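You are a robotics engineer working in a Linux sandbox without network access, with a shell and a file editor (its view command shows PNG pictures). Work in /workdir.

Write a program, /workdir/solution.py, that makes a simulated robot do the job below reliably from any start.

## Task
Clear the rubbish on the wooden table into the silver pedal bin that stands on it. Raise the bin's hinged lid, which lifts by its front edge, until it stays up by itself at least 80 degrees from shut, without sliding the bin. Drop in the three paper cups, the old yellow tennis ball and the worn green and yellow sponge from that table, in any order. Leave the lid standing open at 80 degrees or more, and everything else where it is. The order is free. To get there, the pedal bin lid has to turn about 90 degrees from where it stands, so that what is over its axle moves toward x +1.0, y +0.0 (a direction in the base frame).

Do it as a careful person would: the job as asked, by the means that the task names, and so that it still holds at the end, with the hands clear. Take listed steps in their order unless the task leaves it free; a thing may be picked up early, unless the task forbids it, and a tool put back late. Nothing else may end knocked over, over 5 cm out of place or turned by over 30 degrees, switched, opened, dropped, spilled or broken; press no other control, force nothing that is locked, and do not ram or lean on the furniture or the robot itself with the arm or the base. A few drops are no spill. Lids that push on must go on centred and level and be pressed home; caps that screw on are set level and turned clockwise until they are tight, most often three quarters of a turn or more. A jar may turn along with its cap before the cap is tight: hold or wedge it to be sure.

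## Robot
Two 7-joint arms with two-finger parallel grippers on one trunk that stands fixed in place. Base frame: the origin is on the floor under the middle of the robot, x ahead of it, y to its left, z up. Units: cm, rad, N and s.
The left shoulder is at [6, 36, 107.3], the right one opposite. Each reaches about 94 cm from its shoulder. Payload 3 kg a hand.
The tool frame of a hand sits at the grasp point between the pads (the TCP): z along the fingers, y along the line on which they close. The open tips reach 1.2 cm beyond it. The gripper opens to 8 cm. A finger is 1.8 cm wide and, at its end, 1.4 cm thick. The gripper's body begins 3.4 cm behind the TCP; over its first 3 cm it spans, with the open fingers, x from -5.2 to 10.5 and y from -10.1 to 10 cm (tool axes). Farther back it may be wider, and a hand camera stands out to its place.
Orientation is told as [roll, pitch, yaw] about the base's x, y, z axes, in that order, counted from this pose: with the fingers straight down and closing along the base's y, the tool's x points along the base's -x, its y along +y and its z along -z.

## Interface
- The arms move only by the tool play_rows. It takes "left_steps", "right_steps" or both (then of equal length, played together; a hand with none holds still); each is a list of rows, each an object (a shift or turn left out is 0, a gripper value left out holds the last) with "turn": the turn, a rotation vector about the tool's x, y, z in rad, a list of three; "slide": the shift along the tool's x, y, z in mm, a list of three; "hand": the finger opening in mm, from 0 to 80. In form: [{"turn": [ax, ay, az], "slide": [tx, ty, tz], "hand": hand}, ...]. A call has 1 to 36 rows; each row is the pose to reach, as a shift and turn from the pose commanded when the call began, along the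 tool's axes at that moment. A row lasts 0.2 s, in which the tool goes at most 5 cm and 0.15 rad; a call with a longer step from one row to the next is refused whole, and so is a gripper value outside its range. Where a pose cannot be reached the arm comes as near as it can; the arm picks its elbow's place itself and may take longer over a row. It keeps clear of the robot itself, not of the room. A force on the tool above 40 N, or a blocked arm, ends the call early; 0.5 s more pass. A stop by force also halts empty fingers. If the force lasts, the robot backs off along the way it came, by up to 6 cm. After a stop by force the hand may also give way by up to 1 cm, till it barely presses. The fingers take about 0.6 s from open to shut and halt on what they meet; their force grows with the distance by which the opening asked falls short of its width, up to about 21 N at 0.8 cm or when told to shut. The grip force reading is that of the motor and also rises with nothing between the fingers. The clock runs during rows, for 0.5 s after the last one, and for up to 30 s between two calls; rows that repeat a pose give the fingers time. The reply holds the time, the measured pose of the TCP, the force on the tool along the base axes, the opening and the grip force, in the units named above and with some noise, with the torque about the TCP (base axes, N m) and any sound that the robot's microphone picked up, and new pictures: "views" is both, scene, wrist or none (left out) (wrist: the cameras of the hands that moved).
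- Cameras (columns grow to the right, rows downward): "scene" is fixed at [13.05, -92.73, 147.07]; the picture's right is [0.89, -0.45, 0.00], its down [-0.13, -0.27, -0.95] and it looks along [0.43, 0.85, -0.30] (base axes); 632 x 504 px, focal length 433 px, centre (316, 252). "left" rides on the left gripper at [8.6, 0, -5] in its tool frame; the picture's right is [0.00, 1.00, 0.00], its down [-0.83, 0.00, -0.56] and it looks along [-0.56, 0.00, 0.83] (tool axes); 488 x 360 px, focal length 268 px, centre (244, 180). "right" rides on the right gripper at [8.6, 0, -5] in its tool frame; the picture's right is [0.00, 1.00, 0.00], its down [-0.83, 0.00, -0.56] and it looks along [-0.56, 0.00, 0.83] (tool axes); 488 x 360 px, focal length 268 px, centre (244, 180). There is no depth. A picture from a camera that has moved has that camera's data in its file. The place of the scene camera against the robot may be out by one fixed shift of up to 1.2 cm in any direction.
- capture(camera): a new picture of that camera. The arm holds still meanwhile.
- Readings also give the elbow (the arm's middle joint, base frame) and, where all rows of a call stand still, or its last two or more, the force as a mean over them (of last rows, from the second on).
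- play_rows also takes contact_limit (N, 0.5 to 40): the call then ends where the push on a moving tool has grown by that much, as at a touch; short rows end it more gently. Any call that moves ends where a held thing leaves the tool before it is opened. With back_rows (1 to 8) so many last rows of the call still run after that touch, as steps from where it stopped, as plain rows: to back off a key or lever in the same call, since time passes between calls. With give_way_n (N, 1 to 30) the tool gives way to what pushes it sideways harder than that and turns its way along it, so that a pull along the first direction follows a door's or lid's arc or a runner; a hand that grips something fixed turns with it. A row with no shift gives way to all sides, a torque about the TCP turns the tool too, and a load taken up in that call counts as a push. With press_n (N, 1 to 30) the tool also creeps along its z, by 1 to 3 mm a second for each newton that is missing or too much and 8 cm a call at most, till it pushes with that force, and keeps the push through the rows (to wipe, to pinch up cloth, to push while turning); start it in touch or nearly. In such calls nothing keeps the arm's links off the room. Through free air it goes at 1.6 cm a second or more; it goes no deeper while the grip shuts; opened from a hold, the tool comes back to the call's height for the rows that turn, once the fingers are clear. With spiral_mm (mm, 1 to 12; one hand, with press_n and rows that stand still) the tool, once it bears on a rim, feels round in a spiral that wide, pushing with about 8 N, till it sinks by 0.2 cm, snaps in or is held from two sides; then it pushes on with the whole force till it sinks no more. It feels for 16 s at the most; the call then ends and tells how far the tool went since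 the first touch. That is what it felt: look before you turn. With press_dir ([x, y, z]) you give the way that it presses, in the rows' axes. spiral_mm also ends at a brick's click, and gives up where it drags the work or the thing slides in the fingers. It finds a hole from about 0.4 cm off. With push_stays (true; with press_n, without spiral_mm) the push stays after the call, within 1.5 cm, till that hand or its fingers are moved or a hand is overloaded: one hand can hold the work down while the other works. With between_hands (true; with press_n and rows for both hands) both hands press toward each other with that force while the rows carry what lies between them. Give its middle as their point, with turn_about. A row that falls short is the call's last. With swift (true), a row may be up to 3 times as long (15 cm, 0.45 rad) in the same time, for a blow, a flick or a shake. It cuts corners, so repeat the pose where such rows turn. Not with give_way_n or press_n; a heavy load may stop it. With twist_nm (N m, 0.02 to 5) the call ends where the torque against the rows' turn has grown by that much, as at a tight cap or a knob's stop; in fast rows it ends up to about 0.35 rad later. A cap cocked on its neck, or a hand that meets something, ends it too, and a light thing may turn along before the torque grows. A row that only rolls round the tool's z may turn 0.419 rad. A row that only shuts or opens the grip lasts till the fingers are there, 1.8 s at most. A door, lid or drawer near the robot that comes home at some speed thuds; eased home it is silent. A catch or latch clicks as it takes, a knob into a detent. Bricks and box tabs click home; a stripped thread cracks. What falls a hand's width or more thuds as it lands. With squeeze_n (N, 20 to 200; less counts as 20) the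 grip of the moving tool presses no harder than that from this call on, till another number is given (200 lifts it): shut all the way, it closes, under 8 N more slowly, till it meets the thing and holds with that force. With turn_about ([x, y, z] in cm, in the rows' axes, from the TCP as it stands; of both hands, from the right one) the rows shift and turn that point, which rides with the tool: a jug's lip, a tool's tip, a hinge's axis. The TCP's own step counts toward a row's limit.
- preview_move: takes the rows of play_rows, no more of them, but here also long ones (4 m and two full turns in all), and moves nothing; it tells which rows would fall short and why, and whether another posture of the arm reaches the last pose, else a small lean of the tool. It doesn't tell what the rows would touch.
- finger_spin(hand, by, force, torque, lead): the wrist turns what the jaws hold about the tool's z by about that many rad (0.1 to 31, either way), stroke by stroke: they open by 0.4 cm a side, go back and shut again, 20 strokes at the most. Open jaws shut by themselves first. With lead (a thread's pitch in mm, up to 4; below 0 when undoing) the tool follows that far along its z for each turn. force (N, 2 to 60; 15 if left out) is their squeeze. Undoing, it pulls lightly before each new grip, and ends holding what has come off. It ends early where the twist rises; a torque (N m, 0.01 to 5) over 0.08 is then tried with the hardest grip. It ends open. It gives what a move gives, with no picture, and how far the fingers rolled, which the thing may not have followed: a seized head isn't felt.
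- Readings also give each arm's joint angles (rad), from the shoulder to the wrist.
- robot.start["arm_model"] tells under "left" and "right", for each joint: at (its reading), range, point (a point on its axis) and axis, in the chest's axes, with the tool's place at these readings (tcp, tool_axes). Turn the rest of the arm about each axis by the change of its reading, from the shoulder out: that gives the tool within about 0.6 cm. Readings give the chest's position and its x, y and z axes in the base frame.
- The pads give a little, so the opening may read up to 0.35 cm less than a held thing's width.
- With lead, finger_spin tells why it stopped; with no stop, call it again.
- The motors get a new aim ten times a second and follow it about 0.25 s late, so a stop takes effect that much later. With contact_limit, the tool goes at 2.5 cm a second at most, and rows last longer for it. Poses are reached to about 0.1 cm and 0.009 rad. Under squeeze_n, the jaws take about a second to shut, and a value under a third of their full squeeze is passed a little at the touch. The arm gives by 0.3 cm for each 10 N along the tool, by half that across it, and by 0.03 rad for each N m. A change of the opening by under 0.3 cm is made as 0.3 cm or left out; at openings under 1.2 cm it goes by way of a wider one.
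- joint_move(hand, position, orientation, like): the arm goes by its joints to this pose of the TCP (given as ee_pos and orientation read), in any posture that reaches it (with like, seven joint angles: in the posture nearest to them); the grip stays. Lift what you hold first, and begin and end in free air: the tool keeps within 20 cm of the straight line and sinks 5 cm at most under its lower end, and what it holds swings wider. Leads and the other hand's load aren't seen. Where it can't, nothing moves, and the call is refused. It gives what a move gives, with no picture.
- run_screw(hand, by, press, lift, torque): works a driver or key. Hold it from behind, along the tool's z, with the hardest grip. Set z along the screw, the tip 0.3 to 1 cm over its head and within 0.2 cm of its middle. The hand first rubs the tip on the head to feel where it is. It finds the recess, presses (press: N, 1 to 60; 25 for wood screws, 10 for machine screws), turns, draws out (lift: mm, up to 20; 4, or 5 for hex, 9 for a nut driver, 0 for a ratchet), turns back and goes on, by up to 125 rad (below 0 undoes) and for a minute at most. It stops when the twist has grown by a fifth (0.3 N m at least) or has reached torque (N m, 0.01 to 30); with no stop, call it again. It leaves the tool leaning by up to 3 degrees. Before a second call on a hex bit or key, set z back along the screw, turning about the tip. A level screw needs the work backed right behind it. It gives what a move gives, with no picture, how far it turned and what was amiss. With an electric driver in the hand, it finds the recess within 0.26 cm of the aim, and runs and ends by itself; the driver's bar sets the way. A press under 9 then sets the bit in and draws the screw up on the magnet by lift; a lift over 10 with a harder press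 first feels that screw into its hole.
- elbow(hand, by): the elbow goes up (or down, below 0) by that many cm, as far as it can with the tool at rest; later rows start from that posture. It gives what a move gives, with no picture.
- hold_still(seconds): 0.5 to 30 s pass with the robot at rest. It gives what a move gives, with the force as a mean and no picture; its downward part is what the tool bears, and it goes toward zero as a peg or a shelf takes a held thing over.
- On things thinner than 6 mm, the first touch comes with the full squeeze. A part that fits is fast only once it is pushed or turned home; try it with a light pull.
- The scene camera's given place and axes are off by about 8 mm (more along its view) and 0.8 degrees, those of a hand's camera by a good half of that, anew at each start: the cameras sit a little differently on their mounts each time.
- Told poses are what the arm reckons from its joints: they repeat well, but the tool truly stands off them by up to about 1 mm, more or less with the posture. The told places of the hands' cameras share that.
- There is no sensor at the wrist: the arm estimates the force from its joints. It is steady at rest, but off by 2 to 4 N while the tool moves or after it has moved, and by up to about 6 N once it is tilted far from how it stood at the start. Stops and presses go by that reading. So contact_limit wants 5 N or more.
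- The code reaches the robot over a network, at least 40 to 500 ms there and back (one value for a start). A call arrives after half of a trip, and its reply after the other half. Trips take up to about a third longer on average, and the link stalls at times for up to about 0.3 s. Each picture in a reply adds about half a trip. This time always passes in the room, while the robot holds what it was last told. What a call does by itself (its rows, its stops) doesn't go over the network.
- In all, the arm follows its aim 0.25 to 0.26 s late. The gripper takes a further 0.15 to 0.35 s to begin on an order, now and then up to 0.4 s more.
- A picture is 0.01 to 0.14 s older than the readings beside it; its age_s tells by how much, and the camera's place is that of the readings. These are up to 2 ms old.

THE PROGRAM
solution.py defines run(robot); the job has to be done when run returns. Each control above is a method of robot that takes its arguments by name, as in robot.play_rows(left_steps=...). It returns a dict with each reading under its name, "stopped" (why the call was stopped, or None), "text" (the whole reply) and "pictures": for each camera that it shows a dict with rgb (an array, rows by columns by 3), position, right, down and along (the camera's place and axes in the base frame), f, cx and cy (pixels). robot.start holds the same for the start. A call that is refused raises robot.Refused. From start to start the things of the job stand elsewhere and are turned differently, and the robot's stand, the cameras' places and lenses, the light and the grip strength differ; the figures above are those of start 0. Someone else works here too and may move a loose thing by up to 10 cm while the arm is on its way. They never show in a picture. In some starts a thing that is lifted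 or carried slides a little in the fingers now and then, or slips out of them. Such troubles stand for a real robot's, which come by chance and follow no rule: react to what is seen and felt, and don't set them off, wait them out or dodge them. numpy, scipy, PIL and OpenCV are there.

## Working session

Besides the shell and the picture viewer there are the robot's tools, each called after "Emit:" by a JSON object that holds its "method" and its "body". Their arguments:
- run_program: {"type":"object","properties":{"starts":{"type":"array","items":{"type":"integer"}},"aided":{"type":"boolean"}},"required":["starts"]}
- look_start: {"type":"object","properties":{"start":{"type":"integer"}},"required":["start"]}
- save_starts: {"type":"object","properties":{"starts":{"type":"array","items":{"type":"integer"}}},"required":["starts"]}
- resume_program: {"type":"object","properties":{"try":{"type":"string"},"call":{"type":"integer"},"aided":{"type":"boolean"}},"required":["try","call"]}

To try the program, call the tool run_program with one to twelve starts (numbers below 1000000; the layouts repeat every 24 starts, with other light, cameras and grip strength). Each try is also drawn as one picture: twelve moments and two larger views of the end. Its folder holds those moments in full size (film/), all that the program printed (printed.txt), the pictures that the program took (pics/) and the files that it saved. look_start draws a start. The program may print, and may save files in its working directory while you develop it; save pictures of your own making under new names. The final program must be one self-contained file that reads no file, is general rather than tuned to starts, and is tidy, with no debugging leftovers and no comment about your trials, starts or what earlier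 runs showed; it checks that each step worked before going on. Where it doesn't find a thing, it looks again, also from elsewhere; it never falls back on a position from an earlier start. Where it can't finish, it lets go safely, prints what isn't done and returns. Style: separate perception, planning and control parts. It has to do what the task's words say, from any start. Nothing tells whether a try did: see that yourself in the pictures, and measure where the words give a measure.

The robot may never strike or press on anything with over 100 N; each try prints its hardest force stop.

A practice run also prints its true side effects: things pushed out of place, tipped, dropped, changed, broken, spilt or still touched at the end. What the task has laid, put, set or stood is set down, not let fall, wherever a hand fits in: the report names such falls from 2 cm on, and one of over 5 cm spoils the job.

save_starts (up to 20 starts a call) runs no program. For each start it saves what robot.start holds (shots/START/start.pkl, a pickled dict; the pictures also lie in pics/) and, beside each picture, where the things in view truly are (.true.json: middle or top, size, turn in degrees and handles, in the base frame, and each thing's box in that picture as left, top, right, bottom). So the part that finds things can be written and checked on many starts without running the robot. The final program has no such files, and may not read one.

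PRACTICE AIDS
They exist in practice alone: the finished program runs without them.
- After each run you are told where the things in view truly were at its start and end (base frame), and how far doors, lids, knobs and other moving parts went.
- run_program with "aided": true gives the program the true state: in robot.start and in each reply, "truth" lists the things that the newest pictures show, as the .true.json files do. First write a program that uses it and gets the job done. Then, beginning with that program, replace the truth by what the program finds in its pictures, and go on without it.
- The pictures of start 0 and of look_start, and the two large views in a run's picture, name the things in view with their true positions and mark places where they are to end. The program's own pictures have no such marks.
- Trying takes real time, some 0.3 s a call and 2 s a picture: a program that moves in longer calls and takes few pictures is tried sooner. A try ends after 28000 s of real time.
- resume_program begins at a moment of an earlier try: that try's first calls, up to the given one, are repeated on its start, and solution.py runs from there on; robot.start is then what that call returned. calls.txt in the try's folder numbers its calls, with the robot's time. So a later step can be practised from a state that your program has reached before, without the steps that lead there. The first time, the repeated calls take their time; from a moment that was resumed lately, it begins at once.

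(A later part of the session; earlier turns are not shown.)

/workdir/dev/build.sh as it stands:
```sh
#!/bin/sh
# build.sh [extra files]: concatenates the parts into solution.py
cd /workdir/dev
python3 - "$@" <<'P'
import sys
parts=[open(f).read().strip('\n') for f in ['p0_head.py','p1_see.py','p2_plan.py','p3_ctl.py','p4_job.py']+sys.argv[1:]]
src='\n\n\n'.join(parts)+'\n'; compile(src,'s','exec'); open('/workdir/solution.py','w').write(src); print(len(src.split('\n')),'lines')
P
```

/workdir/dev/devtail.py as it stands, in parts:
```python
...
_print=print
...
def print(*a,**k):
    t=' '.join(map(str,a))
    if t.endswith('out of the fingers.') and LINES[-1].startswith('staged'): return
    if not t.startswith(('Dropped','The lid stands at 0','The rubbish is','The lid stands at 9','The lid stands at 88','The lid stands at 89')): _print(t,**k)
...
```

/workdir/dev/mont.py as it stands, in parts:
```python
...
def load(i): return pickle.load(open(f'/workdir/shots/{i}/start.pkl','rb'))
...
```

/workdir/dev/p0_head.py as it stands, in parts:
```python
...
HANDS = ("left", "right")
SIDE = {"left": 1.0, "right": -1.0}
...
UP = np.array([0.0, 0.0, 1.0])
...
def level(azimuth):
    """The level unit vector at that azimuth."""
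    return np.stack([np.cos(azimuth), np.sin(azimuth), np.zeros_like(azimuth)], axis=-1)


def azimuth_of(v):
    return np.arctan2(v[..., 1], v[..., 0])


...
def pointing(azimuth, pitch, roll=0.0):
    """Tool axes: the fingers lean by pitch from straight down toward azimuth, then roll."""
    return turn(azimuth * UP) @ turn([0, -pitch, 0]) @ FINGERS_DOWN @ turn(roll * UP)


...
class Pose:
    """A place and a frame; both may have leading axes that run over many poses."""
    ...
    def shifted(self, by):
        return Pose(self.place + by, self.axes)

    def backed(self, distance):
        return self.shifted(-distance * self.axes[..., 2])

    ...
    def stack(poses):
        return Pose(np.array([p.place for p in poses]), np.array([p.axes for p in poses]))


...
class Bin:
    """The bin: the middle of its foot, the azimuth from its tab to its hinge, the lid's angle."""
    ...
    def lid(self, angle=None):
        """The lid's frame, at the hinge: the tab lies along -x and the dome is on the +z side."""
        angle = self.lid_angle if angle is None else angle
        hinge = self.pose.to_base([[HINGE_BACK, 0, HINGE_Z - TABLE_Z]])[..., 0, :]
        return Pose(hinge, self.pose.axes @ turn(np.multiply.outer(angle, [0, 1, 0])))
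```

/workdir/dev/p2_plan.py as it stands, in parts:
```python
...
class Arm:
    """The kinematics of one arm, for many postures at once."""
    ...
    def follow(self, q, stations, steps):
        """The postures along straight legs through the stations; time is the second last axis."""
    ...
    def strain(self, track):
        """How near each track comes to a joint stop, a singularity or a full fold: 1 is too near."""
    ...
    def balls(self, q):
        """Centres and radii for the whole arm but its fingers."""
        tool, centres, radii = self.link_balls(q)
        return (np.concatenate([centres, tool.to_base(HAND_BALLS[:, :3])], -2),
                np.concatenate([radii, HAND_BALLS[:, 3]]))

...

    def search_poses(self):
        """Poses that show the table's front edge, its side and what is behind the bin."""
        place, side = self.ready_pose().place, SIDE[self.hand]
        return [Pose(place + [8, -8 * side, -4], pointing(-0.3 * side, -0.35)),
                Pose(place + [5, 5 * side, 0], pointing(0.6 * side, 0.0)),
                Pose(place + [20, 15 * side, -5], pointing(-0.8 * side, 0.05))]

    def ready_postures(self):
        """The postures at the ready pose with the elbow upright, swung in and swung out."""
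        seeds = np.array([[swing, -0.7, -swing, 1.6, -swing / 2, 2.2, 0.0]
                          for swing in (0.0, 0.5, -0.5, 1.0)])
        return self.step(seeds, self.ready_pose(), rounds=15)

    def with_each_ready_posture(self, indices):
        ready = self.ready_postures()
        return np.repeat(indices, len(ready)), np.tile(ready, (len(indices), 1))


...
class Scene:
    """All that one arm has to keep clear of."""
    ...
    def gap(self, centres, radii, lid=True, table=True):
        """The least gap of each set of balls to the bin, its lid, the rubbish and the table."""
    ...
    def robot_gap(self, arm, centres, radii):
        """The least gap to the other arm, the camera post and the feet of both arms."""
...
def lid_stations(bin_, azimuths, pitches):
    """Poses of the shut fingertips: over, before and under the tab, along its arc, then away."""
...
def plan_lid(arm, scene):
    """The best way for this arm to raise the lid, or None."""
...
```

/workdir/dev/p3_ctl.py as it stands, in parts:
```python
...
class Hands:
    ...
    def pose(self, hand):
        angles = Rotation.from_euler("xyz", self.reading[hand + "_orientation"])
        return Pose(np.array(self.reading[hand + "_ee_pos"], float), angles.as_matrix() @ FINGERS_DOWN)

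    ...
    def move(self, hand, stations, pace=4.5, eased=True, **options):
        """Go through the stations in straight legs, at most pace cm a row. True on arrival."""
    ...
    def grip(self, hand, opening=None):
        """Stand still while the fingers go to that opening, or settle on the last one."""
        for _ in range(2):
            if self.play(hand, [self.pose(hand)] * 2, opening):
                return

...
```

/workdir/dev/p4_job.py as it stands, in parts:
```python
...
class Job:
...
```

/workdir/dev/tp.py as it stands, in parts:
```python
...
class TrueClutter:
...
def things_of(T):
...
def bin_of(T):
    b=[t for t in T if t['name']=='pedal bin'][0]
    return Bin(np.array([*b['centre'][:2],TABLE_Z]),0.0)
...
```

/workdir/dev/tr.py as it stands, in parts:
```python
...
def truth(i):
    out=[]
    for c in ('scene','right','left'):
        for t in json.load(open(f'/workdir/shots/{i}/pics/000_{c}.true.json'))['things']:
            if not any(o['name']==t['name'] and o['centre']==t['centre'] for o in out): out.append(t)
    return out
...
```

View /workdir/runs/043_start20/film.png

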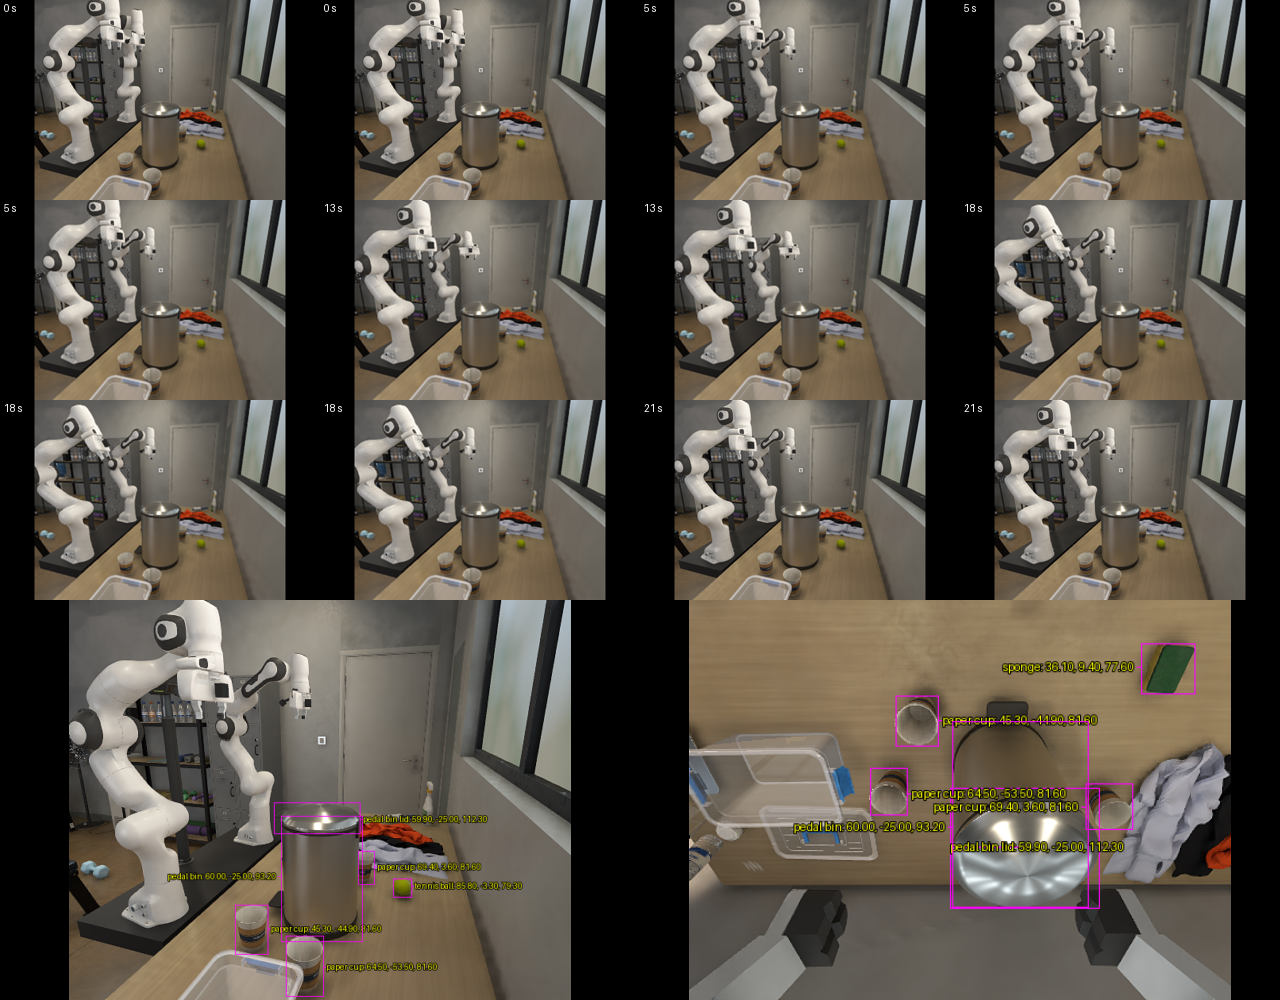

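View /workdir/runs/043_start22/film.png

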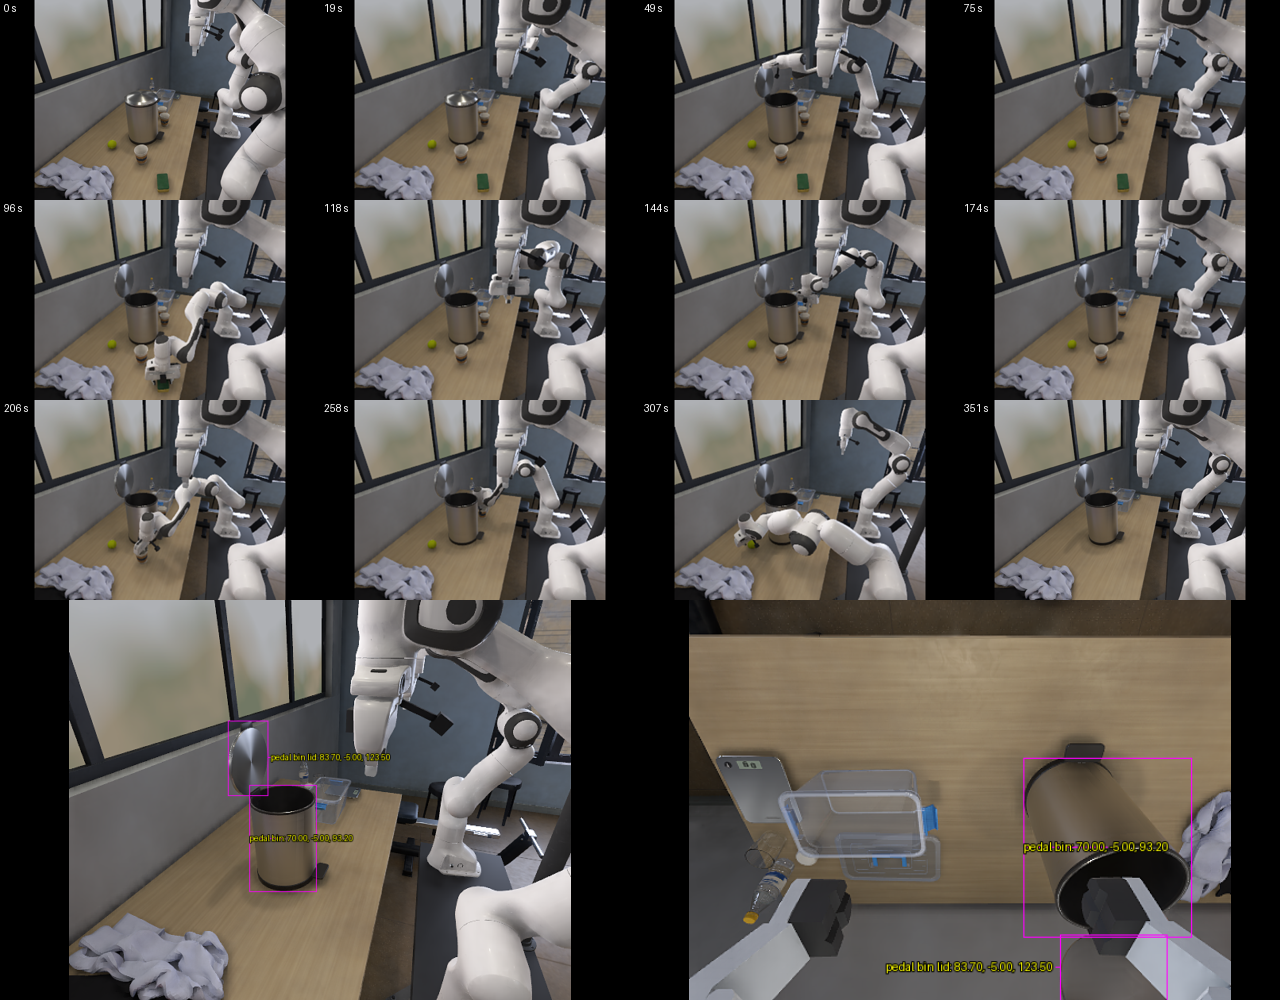

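```bash
cd /workdir/dev; cp /workdir/solution.py final_v1.py; ./build.sh devtail.py; cat tr.py | head -30; cat tp.py
```

```text
1451 lines
import json, sys
from mont import load
def truth(i):
    out=[]
    for c in ('scene','right','left'):
        for t in json.load(open(f'/workdir/shots/{i}/pics/000_{c}.true.json'))['things']:
            if not any(o['name']==t['name'] and o['centre']==t['centre'] for o in out): out.append(t)
    return out
if __name__=='__main__':
  for i in range(20):
    s=load(i); T=truth(i)
    print(i,'chest',s['chest position'],'L',s['left_ee_pos'],'R',s['right_ee_pos'])
    for t in sorted(T,key=lambda t:t['name']):
        n=t['name']
        if n=='pedal bin lid': print('   lid',t['centre'],t['handles'],t['axis'],t['pivot'],t['now'],t['shut_open'])
        elif n=='pedal bin': print('   bin',t['size'],t['yaw'],t['foot_top_z'],end='')
    print('   ',' '.join(f"{t['name'][-4:]}{t['centre']}{t.get('tilt','') or ''}" for t in sorted(T,key=lambda t:t['name']) if 'bin' not in t['name']))
import sys,time
exec(open('p0_head.py').read()); exec(open('p2_plan.py').read())
from tr import truth, load
class TrueClutter:
    def __init__(s,foot): s.f=foot
    def distance(s,P):
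        x,y,z=np.moveaxis(P-s.f,-1,0)
        return np.minimum.reduce([outside_by(abs(x+1)-11,abs(y+55)-17,z-16),outside_by(abs(x-12)-17,abs(y-62)-24,z-7),38-x])
def things_of(T):
    out=[]
    for t in T:
        n=t['name']
        if n=='paper cup':
            ax=np.eye(3)
            out.append(Thing('cup',Pose(np.array(t['centre']),ax)))
        elif n=='tennis ball': out.append(Thing('ball',Pose(np.array(t['centre']),np.eye(3))))
        elif n=='sponge':
            C=np.array(t['corners'])[:,:2]; e=[C[1]-C[0],C[2]-C[1]]; e=max(e,key=np.linalg.norm)
            out.append(Thing('sponge',Pose(np.array(t['centre']),turn(azimuth_of(e)*UP))))
    return out
def bin_of(T):
    b=[t for t in T if t['name']=='pedal bin'][0]
    return Bin(np.array([*b['centre'][:2],TABLE_Z]),0.0)
def describe(r):
    g=r.stations[2]; z=g.axes[:,2]
    return f"{r.hand[0]} c{r.cost:.1f} tilt{np.degrees(np.arccos(-z[2])):.0f} sw{r.posture[0]:.1f}"
if __name__=='__main__':
  np.set_printoptions(precision=2,suppress=True,linewidth=170)
  for i in map(int,sys.argv[1:]):
    s=load(i); T=truth(i); things=things_of(T); b=bin_of(T)
    arms={h:Arm(h,s) for h in HANDS}
    if i==0: print(arms['left'].ready_postures(),arms['right'].ready_postures(),arms['left'].forward(arms['left'].ready_postures())[1][:,3])
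    oth={h:arms[o].balls(arms[o].ready_postures()[0]) for h,o in (HANDS,HANDS[::-1])}
    t0=time.time()
    L=[plan_lid(arms[h],Scene(b,things,TrueClutter(b.foot),oth[h])) for h in HANDS]
    print(i,b.foot[:2],'lid',[r and round(r.cost,1) for r in L],'%.1fs'%(time.time()-t0))
    b.lid_angle=LID_AIM
    for t in sorted(things,key=lambda t:t.pose.place[0]):
        t0=time.time(); things=[x for x in things if x is not t]
        R=[plan_disposal(arms[h],Scene(b,things,TrueClutter(b.foot),oth[h]),t) for h in HANDS]
        print('    ',t.kind,t.pose.place[:2],[r and describe(r) for r in R],'%.1fs'%(time.time()-t0))
```

Emit:
{"method": "save_starts", "body": {"starts": [20,21,22,23]}}

```text
shots/20: start.pkl, pics/000_scene.true.json, pics/000_right.true.json, pics/000_left.true.json
shots/21: start.pkl, pics/000_scene.true.json, pics/000_right.true.json, pics/000_left.true.json
shots/22: start.pkl, pics/000_scene.true.json, pics/000_right.true.json, pics/000_left.true.json
shots/23: start.pkl, pics/000_scene.true.json, pics/000_right.true.json, pics/000_left.true.json
```

Emit:
{"method": "run_program", "body": {"starts": [20,22], "aided": true}}

```text
start 20: the program ran to its end; ended at 21 s after 18 calls; force stops 0; side effects: none; picture: runs/045_start20/film.png
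truly, at the start (base frame, cm): pedal bin lid middle [59.9, -25.0, 112.3], turned to -0.0 degrees (shut 0.0, open 94.0); paper cup middle [45.3, -44.9, 81.6], turned 72.0 degrees; pedal bin middle [60.0, -25.0, 93.2], turned -90.0 degrees; paper cup middle [69.4, 3.6, 81.6], turned -13.0 degrees; paper cup middle [64.5, -53.5, 81.6], turned 92.0 degrees; tennis ball middle [85.8, -3.3, 79.3], turned -149.0 degrees; sponge middle [36.1, 9.4, 77.6]
truly, at the end (base frame, cm): pedal bin lid middle [59.9, -25.0, 112.3], turned to -0.0 degrees (shut 0.0, open 94.0); paper cup middle [45.3, -44.9, 81.6], turned 72.0 degrees; pedal bin middle [60.0, -25.0, 93.2], turned -90.0 degrees; paper cup middle [69.4, 3.6, 81.6], turned -13.0 degrees; paper cup middle [64.5, -53.5, 81.6], turned 92.0 degrees; tennis ball middle [85.8, -3.3, 79.3], turned -149.0 degrees; sponge middle [36.1, 9.4, 77.6]
truly, parts that move: pedal bin lid turns from 0 (shut) to 94 (open) degrees: -0 at the start, -0 to -0 on the way, -0 at the end
Not done: the lid could not be raised, so the rubbish is still on the table.

start 22: the program ran to its end; ended at 355 s after 151 calls; force stops 0; side effects: none; picture: runs/045_start22/film.png
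truly, at the start (base frame, cm): pedal bin lid middle [69.9, -5.0, 112.3], turned to -0.0 degrees (shut 0.0, open 94.0); paper cup middle [57.5, -25.0, 81.6], turned 180.0 degrees; pedal bin middle [70.0, -5.0, 93.2], turned -90.0 degrees; paper cup middle [59.5, 20.7, 81.6], turned -16.0 degrees; paper cup middle [63.5, -36.7, 81.6], turned -4.0 degrees; tennis ball middle [86.4, 15.9, 79.3], turned 91.0 degrees; sponge middle [41.0, 31.6, 77.6]
truly, at the end (base frame, cm): pedal bin lid middle [83.8, -5.0, 123.5], turned to 89.5 degrees (shut 0.0, open 94.0); pedal bin middle [70.0, -5.0, 93.2], turned -90.0 degrees
truly, parts that move: pedal bin lid turns from 0 (shut) to 94 (open) degrees: -0 at the start, -0 to 89.5 on the way, 89.5 at the end; pedal turns from 0 (shut) to 6 (open) degrees: -0 at the start, -0 to -0 on the way, -0 at the end; table box left latch turns from 0 (shut) to 150 (open) degrees: 148 at the start, 119.8 to 148 on the way, 119.8 at the end; table box carry handle turns from 0 (shut) to 92 (open) degrees: -0 at the start, -0 to -0 on the way, -0 at the end; table box right latch turns from 0 (shut) to 150 (open) degrees: 148 at the start, 148 to 148 on the way, 148 at the end
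```

```bash
cd /workdir/dev; cat > l1.py <<'E'
import tp
from tp import *
np.set_printoptions(precision=2,suppress=True,linewidth=170)
s=load(20); arms={h:Arm(h,s) for h in HANDS}; T=truth(20); things=things_of(T); bin_=bin_of(T)
oth={h:arms[o].balls(arms[o].ready_postures()[0]) for h,o in (HANDS,HANDS[::-1])}
for h,arm in arms.items():
    scene=Scene(bin_,things,TrueClutter(bin_.foot),oth[h])
    outward = azimuth_of(bin_.lid().place - arm.shoulder) - bin_.heading
    styles = list(product(np.radians([-20, -10, 0, 10, 20]), [0, 0.5 * outward, outward], np.radians([50, 58, 66]), np.radians([65, 80, 95])))
    routes = [lid_stations(bin_, bin_.heading + np.array(style[:2]), style[2:]) for style in styles]
    index, postures = arm.with_each_ready_posture(range(len(routes)))
    stations = [Pose.stack(poses)[index] for poses in zip(*routes)]
    track = arm.follow(postures, stations, [8, 4, 1] + [1] * 16 + [3, 5])
    c,r=arm.balls(track); st=arm.strain(track); g=scene.gap(c,r,False).min(-1); rg=scene.robot_gap(arm,c,r)
    print(h,arm.shoulder,'strain ok',(st<=1).sum(),np.sort(st)[:3],'gap ok',(g>.5).sum(),'robot ok',(rg.min(-1)>.5).sum(),np.sort(-rg.min(-1))[:3],'both',((st<=1)&(rg.min(-1)>.5)).sum())
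    i=st.argmin(); print(np.degrees(styles[index[i]]),postures[i]); print(track[i][[0,7,11,12,16,20,24,28,31,36]]); print(rg[i])
    print(arm.low,arm.high)
E
python3 l1.py; cat /workdir/runs/045_start22/lines.txt; python3 - <<'E'
import pickle
L=pickle.load(open('/workdir/runs/045_start22/log.pkl','rb'))
last=None
for l in L:
    s=str([(x['name'],x['centre'],x.get('now')) for x in l['truth'] if 'latch' in x['name'] or 'box' in x['name']])
    if s!=last and s!='[]': print(l['n'],l['tag'],s); last=s
    if l['tag']=='look': print('   ',l['n'],l['cam'],l['pos'],l['ori'])
E
```

```text
left [  6.    35.99 107.29] strain ok 42 [0.73 0.74 0.75] gap ok 518 robot ok 0 [-0.03 -0.03  0.16] both 0
[-20.   -42.53  50.    80.  ] [ 0.7  -0.74 -0.28  1.73 -0.22  2.13  0.37]
[[ 0.73 -0.73 -0.2   1.84 -0.16  1.97  0.47]
 [ 0.93  0.27  0.23  1.4  -0.37  1.21  0.88]
 [ 1.04  0.24  0.09  1.91 -1.17  0.64  1.63]
 [ 0.99  0.3   0.06  1.83 -1.15  0.58  1.55]
 [ 0.96  0.2   0.07  1.78 -1.12  0.55  1.4 ]
 [ 0.88  0.22  0.05  1.64 -1.08  0.41  1.21]
 [ 0.74  0.38  0.07  1.37 -0.91  0.22  0.92]
 [ 0.53  0.76  0.36  0.87 -0.64  0.16  0.4 ]
 [ 0.47  0.18  0.19  1.64 -0.79 -0.1   0.74]
 [ 1.05  0.11  0.13  1.59 -0.8   0.93  1.15]]
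[26.93 23.42 20.33 18.1  13.96  8.82  3.43 -2.47  1.67  6.85 12.53 10.52 14.31 14.39 13.97 12.7  11.55 10.57  9.79  9.27  9.07  9.23  9.78 10.73 12.06 13.75 15.75 18.02
 20.54 18.73 17.25 15.95 12.15  8.44  5.4   3.61  1.95]
[-2.86 -1.73 -2.86  0.1  -2.86 -0.58 -3.65] [2.86 1.73 2.86 3.04 2.86 3.12 2.08]
right [  6.   -36.01 107.29] strain ok 0 [1.08 1.08 1.08] gap ok 538 robot ok 43 [-2.04 -2.04 -2.04] both 0
[-20.   0.  50.  65.] [ 0.7  -0.74 -0.28  1.73 -0.22  2.13  0.37]
[[ 0.69 -0.78 -0.26  1.85 -0.24  2.01  0.43]
 [ 0.58 -0.81 -0.08  2.45 -0.38  1.25  0.94]
 [ 0.29 -0.89  0.18  2.99 -0.93  0.57  1.48]
 [ 0.15 -0.68  0.2   2.85 -1.05  0.46  1.56]
 [ 0.27 -0.78  0.08  2.73 -0.9   0.57  1.26]
 [ 0.31 -0.68 -0.01  2.5  -0.87  0.54  1.06]
 [ 0.35 -0.44 -0.12  2.23 -0.83  0.43  0.9 ]
 [ 0.42 -0.14 -0.26  1.94 -0.66  0.25  0.68]
 [ 0.44 -0.52 -0.18  2.14 -0.7   0.47  0.69]
 [ 0.38 -0.96  0.13  2.53 -0.6   1.01  1.02]]
[26.41 24.38 22.58 21.05 19.84 18.25 16.71 15.31 11.42  6.83  2.22 -1.82  1.18  2.19  3.04  4.14  5.44  6.91  8.5  10.19 11.95 13.48 14.93 16.39 17.85 19.32 20.77 21.74
 22.57 21.57 20.89 19.94 18.02 16.33 14.88 13.65 12.65]
[-2.86 -1.73 -2.86  0.1  -2.86 -0.58 -3.65] [2.86 1.73 2.86 3.04 2.86 3.12 2.08]
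bin [69.8 -5.2] [70.  -4.9] 0.3 right
POST dq0.07 gap15.8/15.1 sh1.00 sw0.5
sponge [41.2 31.4] up1.0 s0.92/0.96 d0.5 right c0.9 n43 tilt10 o8.0
POST dq0.09 gap7.7/8.0 sh0.78 sw0.5
cup [ 57.6 -25.2] up1.0 s0.50/0.78 d0.1 right c0.5 n65 tilt5 o4.5
POST dq0.02 gap8.2/8.2 sh0.99 sw0.7
cup [59.3 20.7] up1.0 s0.86/0.93 d0.1 right c0.6 n87 tilt11 o4.5
POST dq0.03 gap11.5/11.7 sh0.99 sw0.5
cup [ 63.4 -36.8] up1.0 s0.60/0.76 d0.3 right c1.8 n109 tilt21 o4.5
POST dq0.13 gap2.5/1.6 sh0.71 sw-0.5
ball [86.2 15.9] up1.0 s0.63/0.84 d0.2 left c3.2 n131 tilt22 o8.0
    40 right [41.57, 29.36, 90.75] [-0.002, -0.174, 1.959]
    42 right [41.56, 30.47, 84.34] [-0.004, -0.174, 1.959]
62 look [('table box left latch', [68.7, -42.7, 87.9], 148.0), ('storage box', [69.0, -60.0, 84.0], None)]
    62 right [54.52, -24.32, 98.02] [0.084, -0.002, 1.309]
    64 right [54.08, -24.32, 91.59] [0.084, -0.002, 1.309]
    84 right [56.36, 18.21, 97.9] [-0.091, -0.174, -0.243]
    86 right [57.59, 17.33, 91.47] [-0.084, -0.171, -0.245]
106 look [('table box left latch', [68.7, -42.7, 87.9], 148.0), ('storage box', [69.0, -60.0, 84.0], None), ('table box carry handle', [93.7, -59.0, 77.7], -0.0)]
    106 right [64.12, -31.91, 97.3] [0.098, -0.346, -1.077]
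108 look [('table box left latch', [68.7, -42.7, 87.9], 148.0), ('storage box', [69.0, -60.0, 84.0], None), ('table box carry handle', [93.7, -59.0, 77.7], -0.0), ('box lid', [95.0, -59.0, 76.6], None), ('table box right latch', [69.3, -77.4, 87.9], 148.0)]
    108 right [65.52, -33.21, 91.23] [0.096, -0.352, -1.085]
    128 left [81.35, 18.16, 91.63] [-0.185, -0.337, 0.061]
    130 left [84.11, 16.89, 85.64] [-0.192, -0.345, 0.063]
```

```bash
cd /workdir/dev; sed -n '96,103p' /workdir/runs/045_start22/rd.txt | cut -c1-110; cat > latch.py <<'E'

def _tell(self,hand,tag):
    r=self.hands.robot.capture(camera=hand)
    _print(tag,self.hands.pose(hand).place.round(1),[(x['name'][-10:],x['centre'],x.get('now'),x.get('tilt'),x.get('size') if tag=='grasp' else '') for x in r['truth'] if 'left latch' in x['name'] or 'cup' in x['name'] and abs(x['centre'][1]+36)<9])
_take=Job.take
def take(self,route,thing,grasp):
    _tell(self,route.hand,'grasp'); _take(self,route,thing,grasp); _tell(self,route.hand,'gripped')
    for k in (2,4,6,8,10,13):
        self.hands.move(route.hand,[grasp.shifted(k*UP)]); _tell(self,route.hand,'up%d'%k)
    raise SystemExit
Job.take=take
_r2=run
def run(robot):
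    try: _r2(robot)
    except SystemExit: pass
E
./build.sh devtail.py latch.py
```

```text
96 play_rows t228.8 0.0 L [ 31.   36.  142.3] w8.00 f0.1 R [ 66.4  -9.1 124.8] w0.00 f17.0 
97 play_rows t231.7  L [ 31.   36.  142.3] w8.00 f0.0 R [ 45.2   5.9 124.4] w0.00 f16.4 
98 play_rows t235.5 80.0 L [ 31.   36.  142.3] w8.00 f0.0 R [ 31.2 -36.2 142.3] w7.96 f0.1 
99 joint_move t237.3  L [ 31.   36.  142.3] w8.00 f0.1 R [ 30.9 -36.  142.3] w7.96 f0.1 
100 capture t237.3  L [ 31.   36.  142.3] w8.00 f0.1 R [ 30.9 -36.  142.3] w7.96 f0.1 
101 capture t237.3  L [ 31.   36.  142.3] w8.00 f0.1 R [ 30.9 -36.  142.3] w7.96 f0.1 
102 joint_move t248.1  L [ 31.   36.  142.3] w8.00 f0.1 R [ 31.  -36.  142.4] w7.96 f0.1 
103 play_rows t251.3 45.0 L [ 31.   36.  142.3] w8.00 f0.0 R [ 64.  -35.3 124.4] w4.55 f0.0 
1467 lines
```

Emit:
{"method": "resume_program", "body": {"try": "045_start22", "call": 99, "aided": true}}

```text
start 22: the program ran to its end; ended at 370 s after 69 calls; force stops 0; side effects: none; picture: runs/046_start22/film.png
truly, at the start (base frame, cm): pedal bin lid middle [69.9, -5.0, 112.3], turned to -0.0 degrees (shut 0.0, open 94.0); paper cup middle [57.5, -25.0, 81.6], turned 180.0 degrees; pedal bin middle [70.0, -5.0, 93.2], turned -90.0 degrees; paper cup middle [59.5, 20.7, 81.6], turned -16.0 degrees; paper cup middle [63.5, -36.7, 81.6], turned -4.0 degrees; tennis ball middle [86.4, 15.9, 79.3], turned 91.0 degrees; sponge middle [41.0, 31.6, 77.6]
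truly, at the end (base frame, cm): pedal bin lid middle [83.8, -5.0, 123.5], turned to 89.3 degrees (shut 0.0, open 94.0); pedal bin middle [70.0, -5.0, 93.2], turned -90.0 degrees; paper cup middle [63.5, -36.7, 81.6], turned -4.0 degrees; tennis ball middle [61.4, 21.9, 79.3], turned 93.0 degrees
truly, parts that move: pedal bin lid turns from 0 (shut) to 94 (open) degrees: -0 at the start, -0 to 89.3 on the way, 89.3 at the end; pedal turns from 0 (shut) to 6 (open) degrees: -0 at the start, -0 to -0 on the way, -0 at the end; table box left latch turns from 0 (shut) to 150 (open) degrees: 148 at the start, 148 to 148 on the way, 148 at the end; table box carry handle turns from 0 (shut) to 92 (open) degrees: -0 at the start, -0 to -0 on the way, -0 at the end; table box right latch turns from 0 (shut) to 150 (open) degrees: 148 at the start, 148 to 148 on the way, 148 at the end
   [24 play_rows] stopped in row 3 (right hand): the force on the tool changed by as much as was asked; the   []
Setback: the right hand did not get where it was sent.
grasp [86.1 16.  79.6] [('paper cup', [63.5, -36.7, 81.6], None, 0, [9.0, 8.8, 11.2])]
gripped [86.2 16.  79.6] [('paper cup', [63.5, -36.7, 81.6], None, 0, '')]
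up2 [86.1 15.9 81.5] [('paper cup', [63.5, -36.7, 81.6], None, 0, '')]
up4 [86.1 15.9 83.7] [('paper cup', [63.5, -36.7, 81.6], None, 0, '')]
up6 [86.2 16.  85.7] [('paper cup', [63.5, -36.7, 81.6], None, 0, '')]
up8 [86.1 15.9 87.6] [('paper cup', [63.5, -36.7, 81.6], None, 0, '')]
up10 [86.2 16.  89.6] [('paper cup', [63.5, -36.7, 81.6], None, 0, '')]
up13 [86.1 15.9 92.6] [('paper cup', [63.5, -36.7, 81.6], None, 0, '')]
```

```bash
cd /workdir/dev; sed -n '15,28p' /workdir/runs/046_start22/rd.txt | cut -c1-110; python3 - <<'E'
import pickle,cv2,numpy as np
T=[]
for d,ns in (('045_start22',(106,108)),('046_start22',(21,23))):
    L=pickle.load(open('/workdir/runs/%s/log.pkl'%d,'rb'))
    for l in L:
        if l['n'] in ns:
            print(d,l['n'],l['pos'],l['ori']); T.append(l['pic']['rgb'])
            if l['n']==108: print([x for x in l['truth'] if 'left latch' in x['name'] or 'storage' in x['name']])
cv2.imwrite('z.png',np.vstack([np.hstack(T[:2]),np.hstack(T[2:])])[...,::-1])
E
```

```text
15 capture t253.8  L [ 30.9  36.  142.3] w8.00 f0.1 R [ 31.  -36.1 142.3] w7.96 f0.0 
16 capture t253.8  L [ 30.9  36.  142.3] w8.00 f0.1 R [ 31.  -36.1 142.3] w7.96 f0.0 
17 joint_move t263.7  L [ 30.9  36.  142.3] w8.00 f0.0 R [ 31.  -36.  142.3] w7.96 f0.0 
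18 play_rows t266.9 45.0 L [ 30.9  36.  142.3] w8.00 f0.0 R [ 64.  -35.3 124.3] w4.55 f0.0 
19 play_rows t268.7  L [ 30.9  36.  142.3] w8.00 f0.1 R [ 64.  -33.1 106.8] w4.55 f0.1 
20 play_rows t273.2  L [ 30.9  36.  142.3] w8.00 f0.0 R [ 64.  -32.   97.3] w4.55 f0.0 
21 capture t273.2  L [ 30.9  36.  142.3] w8.00 f0.0 R [ 64.  -32.   97.3] w4.55 f0.0 
22 play_rows t278.0  L [ 30.9  36.  142.3] w8.00 f0.0 R [ 65.5 -33.1  91.3] w4.55 f0.2 
23 capture t278.0  L [ 30.9  36.  142.3] w8.00 f0.0 R [ 65.5 -33.1  91.3] w4.55 f0.2 
24 play_rows t283.0  L [ 30.9  36.  142.3] w8.00 f0.0 R [ 67.1 -35.   85.1] w4.55 f0.1 
25 play_rows t286.6  L [ 30.9  36.  142.3] w8.00 f0.1 R [ 64.  -35.3 124.5] w4.55 f0.1 
26 play_rows t289.8 80.0 L [ 30.9  36.  142.3] w8.00 f0.1 R [ 31.  -36.  142.2] w8.00 f0.2 
27 joint_move t291.3  L [ 30.9  36.  142.3] w8.00 f0.1 R [ 31.  -36.  142.3] w8.00 f0.0 
28 capture t291.3  L [ 30.9  36.  142.3] w8.00 f0.1 R [ 31.  -36.  142.3] w8.00 f0.0 
045_start22 106 [64.12, -31.91, 97.3] [0.098, -0.346, -1.077]
045_start22 108 [65.52, -33.21, 91.23] [0.096, -0.352, -1.085]
[{'name': 'table box left latch', 'centre': [68.7, -42.7, 87.9], 'handles': [[68.7, -42.8, 87.1]], 'moves': 'turns', 'axis': [-1.0, -0.02, 0.0], 'pivot': [68.7, -43.4, 89.8], 'now': 148.0, 'shut_open': [0.0, 150.0]}, {'name': 'storage box', 'centre': [69.0, -60.0, 84.0], 'size': [32.6, 20.2, 16.0], 'yaw': -89.0, 'tilt': 0, 'foot_top_z': [76.0, 92.0]}]
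046_start22 21 [63.98, -32.04, 97.33] [0.092, -0.347, -1.08]
046_start22 23 [65.49, -33.06, 91.28] [0.095, -0.347, -1.08]
```

View /workdir/dev/z.png

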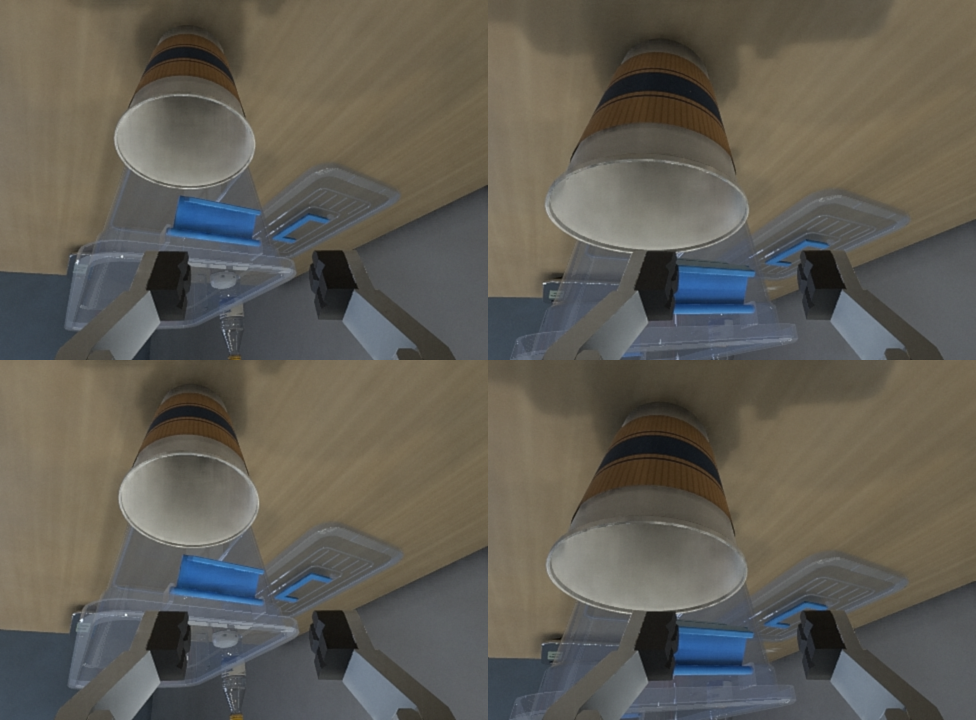

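```bash
cd /workdir/dev; cat > latch.py <<'E'

def _tell(self,hand,tag):
    f=self.hands.reading[hand+'_contact_force']; tq=self.hands.reading[hand+'_wrist_torque']
    r=self.hands.robot.capture(camera=hand)
    _print(tag,self.hands.pose(hand).place.round(1),f,tq,[(x['name'][-10:],x['centre'],x.get('now'),x.get('tilt')) for x in r['truth'] if 'left latch' in x['name'] or 'cup' in x['name'] and abs(x['centre'][1]+36)<9])
_go=Job.go
def go(self,hand,stations,way_out,**o):
    if len(stations)!=2: return _go(self,hand,stations,way_out,**o)
    grasp=stations[1]
    for d in (3,2,1.2,.8,.4,0):
        self.hands.move(hand,[grasp.backed(d)],pace=1.0); _tell(self,hand,'back%.1f'%d)
    self.hands.move('left',[Pose(np.array([45,-12,112.]),pointing(-0.9,0.9))]); self.hands.robot.capture(camera='left')
    self.hands.grip(hand,0.0); _tell(self,hand,'gripped')
    for k in (2,4,6,8,10,13):
        self.hands.move(hand,[grasp.shifted(k*UP)]); _tell(self,hand,'up%d'%k)
    raise SystemExit
Job.go=go
_r2=run
def run(robot):
    try: _r2(robot)
    except SystemExit: pass
E
sed -i "/self.hands.move('left',\[Pose/d" latch.py; ./build.sh devtail.py latch.py
```

```text
1472 lines
```

Emit:
{"method": "resume_program", "body": {"try": "045_start22", "call": 99, "aided": true}}

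```text
start 22: the program ran to its end; ended at 302 s after 52 calls; force stops 0; side effects: none; picture: runs/047_start22/film.png
truly, at the start (base frame, cm): pedal bin lid middle [69.9, -5.0, 112.3], turned to -0.0 degrees (shut 0.0, open 94.0); paper cup middle [57.5, -25.0, 81.6], turned 180.0 degrees; pedal bin middle [70.0, -5.0, 93.2], turned -90.0 degrees; paper cup middle [59.5, 20.7, 81.6], turned -16.0 degrees; paper cup middle [63.5, -36.7, 81.6], turned -4.0 degrees; tennis ball middle [86.4, 15.9, 79.3], turned 91.0 degrees; sponge middle [41.0, 31.6, 77.6]
truly, at the end (base frame, cm): pedal bin lid middle [83.8, -5.0, 123.5], turned to 89.3 degrees (shut 0.0, open 94.0); pedal bin middle [70.0, -5.0, 93.2], turned -90.0 degrees; paper cup middle [66.5, -30.9, 79.7], turned -36.0 degrees; tennis ball middle [86.4, 15.9, 79.3], turned 91.0 degrees
truly, parts that move: pedal bin lid turns from 0 (shut) to 94 (open) degrees: -0 at the start, -0 to 89.3 on the way, 89.3 at the end; table box left latch turns from 0 (shut) to 150 (open) degrees: 148 at the start, 125.5 to 148 on the way, 125.5 at the end; pedal turns from 0 (shut) to 6 (open) degrees: -0 at the start, -0 to -0 on the way, -0 at the end; table box carry handle turns from 0 (shut) to 92 (open) degrees: -0 at the start, -0 to -0 on the way, -0 at the end; table box right latch turns from 0 (shut) to 150 (open) degrees: 148 at the start, 148 to 148 on the way, 148 at the end
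back3.0 [ 66.8 -34.   87.9] [-0.7, 0.2, 4.7] [0.21, 0.05, 0.15] [('paper cup', [63.5, -36.7, 81.6], None, 0), ('left latch', [68.7, -42.7, 87.9], 148.0, None)]
back2.0 [ 66.9 -34.3  87.1] [-0.9, 0.1, 1.5] [0.1, -0.06, 0.17] [('paper cup', [63.5, -36.7, 81.6], None, 0), ('left latch', [68.7, -42.7, 87.9], 148.0, None)]
back1.2 [ 67.  -34.6  86.2] [-1.6, -0.1, 1.9] [0.05, -0.1, 0.26] [('paper cup', [63.5, -36.7, 81.6], None, 0), ('left latch', [68.7, -42.7, 87.9], 148.0, None)]
back0.8 [ 67.  -34.7  85.9] [1.0, -1.1, 3.4] [0.26, 0.13, 0.07] [('paper cup', [63.5, -36.7, 81.6], None, 0), ('left latch', [68.7, -42.7, 87.9], 148.0, None)]
back0.4 [ 67.  -34.8  85.5] [0.0, 0.0, 1.8] [0.18, 0.12, 0.07] [('paper cup', [63.5, -36.7, 81.6], None, 0), ('left latch', [68.7, -42.7, 87.9], 148.0, None)]
back0.0 [ 67.1 -35.   85.2] [-0.1, -0.6, -0.4] [0.09, 0.1, 0.12] [('paper cup', [63.5, -36.7, 81.6], None, 0), ('left latch', [68.7, -42.7, 87.9], 148.0, None)]
gripped [ 67.1 -35.   85.3] [-0.8, -1.9, 2.4] [-0.05, 0.15, 0.16] [('paper cup', [63.8, -37.0, 81.7], None, 1), ('left latch', [68.7, -42.7, 87.9], 148.0, None)]
up2 [ 67.1 -35.   87. ] [-0.7, -0.4, -1.9] [0.11, -0.08, 0.14] [('paper cup', [63.9, -36.8, 83.3], None, 4), ('left latch', [68.8, -42.7, 88.3], 125.5, None)]
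up4 [ 67.1 -34.9  89.1] [-0.2, 0.4, -0.6] [0.01, -0.03, 0.08] [('paper cup', [63.9, -36.9, 85.4], None, 3), ('left latch', [68.8, -42.7, 88.3], 125.5, None)]
up6 [ 67.  -35.   91.2] [0.6, -0.8, 1.4] [0.21, 0.13, 0.04] [('paper cup', [63.8, -36.9, 87.4], None, 4), ('left latch', [68.8, -42.7, 88.3], 125.5, None)]
up8 [ 67.  -35.   93.2] [0.4, 0.1, -1.1] [0.0, 0.1, 0.04] [('paper cup', [63.8, -36.9, 89.4], None, 4), ('left latch', [68.8, -42.7, 88.3], 125.5, None)]
up10 [ 67.1 -35.   95.1] [1.2, -1.4, 1.1] [0.18, 0.16, 0.06] [('paper cup', [63.9, -36.9, 91.4], None, 3), ('left latch', [68.8, -42.7, 88.3], 125.5, None)]
up13 [ 67.1 -34.9  98.2] [0.2, -0.3, -1.0] [0.02, 0.05, -0.02] [('paper cup', [63.9, -36.8, 94.4], None, 4), ('left latch', [68.8, -42.7, 88.3], 125.5, None)]
```

```bash
cd /workdir/dev; cp p2_plan.py p2_v6.py; cp p4_job.py p4_v6.py; python3 - <<'E'
s=open('p2_plan.py').read()
s=s.replace('''    def search_poses(self):''','''    def aside_pose(self):
        """Where the hand leaves the other the room over the whole table."""
        swing = 0.9 * SIDE[self.hand]
        return Pose(self.shoulder + 27 * level(swing) + 37 * UP, pointing(swing, 0.0))

    def search_poses(self):''')
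open('p2_plan.py','w').write(s)
E
cat > l2.py <<'E'
import tp
from tp import *
import os
np.set_printoptions(precision=2,suppress=True,linewidth=170)
s=load(20); arms={h:Arm(h,s) for h in HANDS}
aside={h:a.follow(a.ready_postures()[0],[a.aside_pose()],[6])[-1] for h,a in arms.items()}
oth={h:arms[o].balls(aside[o] if sys.argv[1]=='aside' else arms[o].ready_postures()[0]) for h,o in (HANDS,HANDS[::-1])}
hd=np.radians(float(sys.argv[2]))
def work(p):
    b=Bin(np.array([*p,76.]),hd)
    L=[plan_lid(arms[h],Scene(b,[],TrueClutter(b.foot),oth[h])) for h in HANDS]
    return '/'.join('%4.1f'%r.cost if r else '   -' for r in L)
if __name__=='__main__':
    print(aside,[a.robot_gap if 0 else Scene(None,[],None,oth[h]).robot_gap(a,*a.balls(aside[h])) for h,a in arms.items()])
    from multiprocessing import Pool
    Y=range(-40,41,8); X=(50,55,60,65,75,85)
    R=Pool(2).map(work,[(x,y) for x in X for y in Y]); print('   ',*['%9d'%y for y in Y])
    for i,x in enumerate(X): print(x,' ',*R[i*len(Y):(i+1)*len(Y)])
E
time python3 l2.py ready 0; python3 l2.py aside 0
```

```text
{'left': array([-0.3 , -0.63, -0.27,  1.61, -0.19,  2.14,  0.28]), 'right': array([-0.3 , -0.63, -0.27,  1.61, -0.19,  2.14,  0.28])} [np.float64(14.993202978798923), np.float64(15.011826012821462)]
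          -40       -32       -24       -16        -8         0         8        16        24        32        40
50      -/   -    -/   -  1.8/   -  1.3/   -  0.7/ 1.5  0.8/ 0.8  1.5/ 0.7    -/ 1.3    -/ 1.8    -/   -    -/   -
55      -/   -    -/   -  3.3/   -  1.1/ 2.8  0.7/ 1.3  0.6/ 0.6  1.3/ 0.7  2.8/ 1.1    -/ 3.4    -/   -    -/   -
60      -/   -    -/   -    -/   -  0.9/ 1.8  0.7/ 0.9  0.5/ 0.5  0.9/ 0.7  1.8/ 0.9    -/   -    -/   -    -/   -
65      -/   -    -/   -    -/ 3.2  1.3/ 1.2  0.7/ 0.6  0.6/ 0.6  0.6/ 0.7  1.2/ 1.3  3.3/   -    -/   -    -/   -
75      -/ 1.3    -/ 1.2    -/ 0.8    -/ 0.7    -/ 0.6  1.1/ 1.1  0.6/   -  0.7/   -  0.8/   -  1.2/   -  1.2/   -
85      -/ 2.5    -/ 2.3    -/   -    -/ 2.2    -/ 2.9    -/   -  2.4/   -  2.2/   -    -/   -  2.3/   -  2.5/   -
{'left': array([-0.3 , -0.63, -0.27,  1.61, -0.19,  2.14,  0.28]), 'right': array([-0.3 , -0.63, -0.27,  1.61, -0.19,  2.14,  0.28])} [np.float64(14.993202978798923), np.float64(15.011826012821462)]
          -40       -32       -24       -16        -8         0         8        16        24        32        40
50      -/   -    -/   -  1.7/   -  1.2/   -  0.7/ 1.5  0.8/ 0.8  1.5/ 0.7    -/ 1.2    -/ 1.7    -/   -    -/   -
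55      -/   -    -/   -  1.2/   -  1.1/ 2.8  0.7/ 1.3  0.6/ 0.6  1.3/ 0.7  2.8/ 1.1    -/ 1.2    -/   -    -/   -
60      -/   -    -/   -  1.8/   -  0.9/ 1.8  0.7/ 0.9  0.5/ 0.5  0.9/ 0.7  1.8/ 0.9    -/ 1.8    -/   -    -/   -
65      -/   -    -/   -    -/ 3.2  1.2/ 1.2  0.7/ 0.6  0.6/ 0.6  0.6/ 0.7  1.2/ 1.2  3.3/   -    -/   -    -/   -
75      -/ 1.3    -/ 1.2    -/ 0.8    -/ 0.7    -/ 0.6  1.1/ 1.1  0.6/   -  0.7/   -  0.8/   -  1.2/   -  1.2/   -
85      -/ 2.5    -/ 2.3    -/   -    -/ 2.2    -/ 2.9    -/   -  2.4/   -  2.2/   -    -/   -  2.3/   -  2.5/   -
real	1m34.994s
user	2m41.400s
sys	0m13.324s
```

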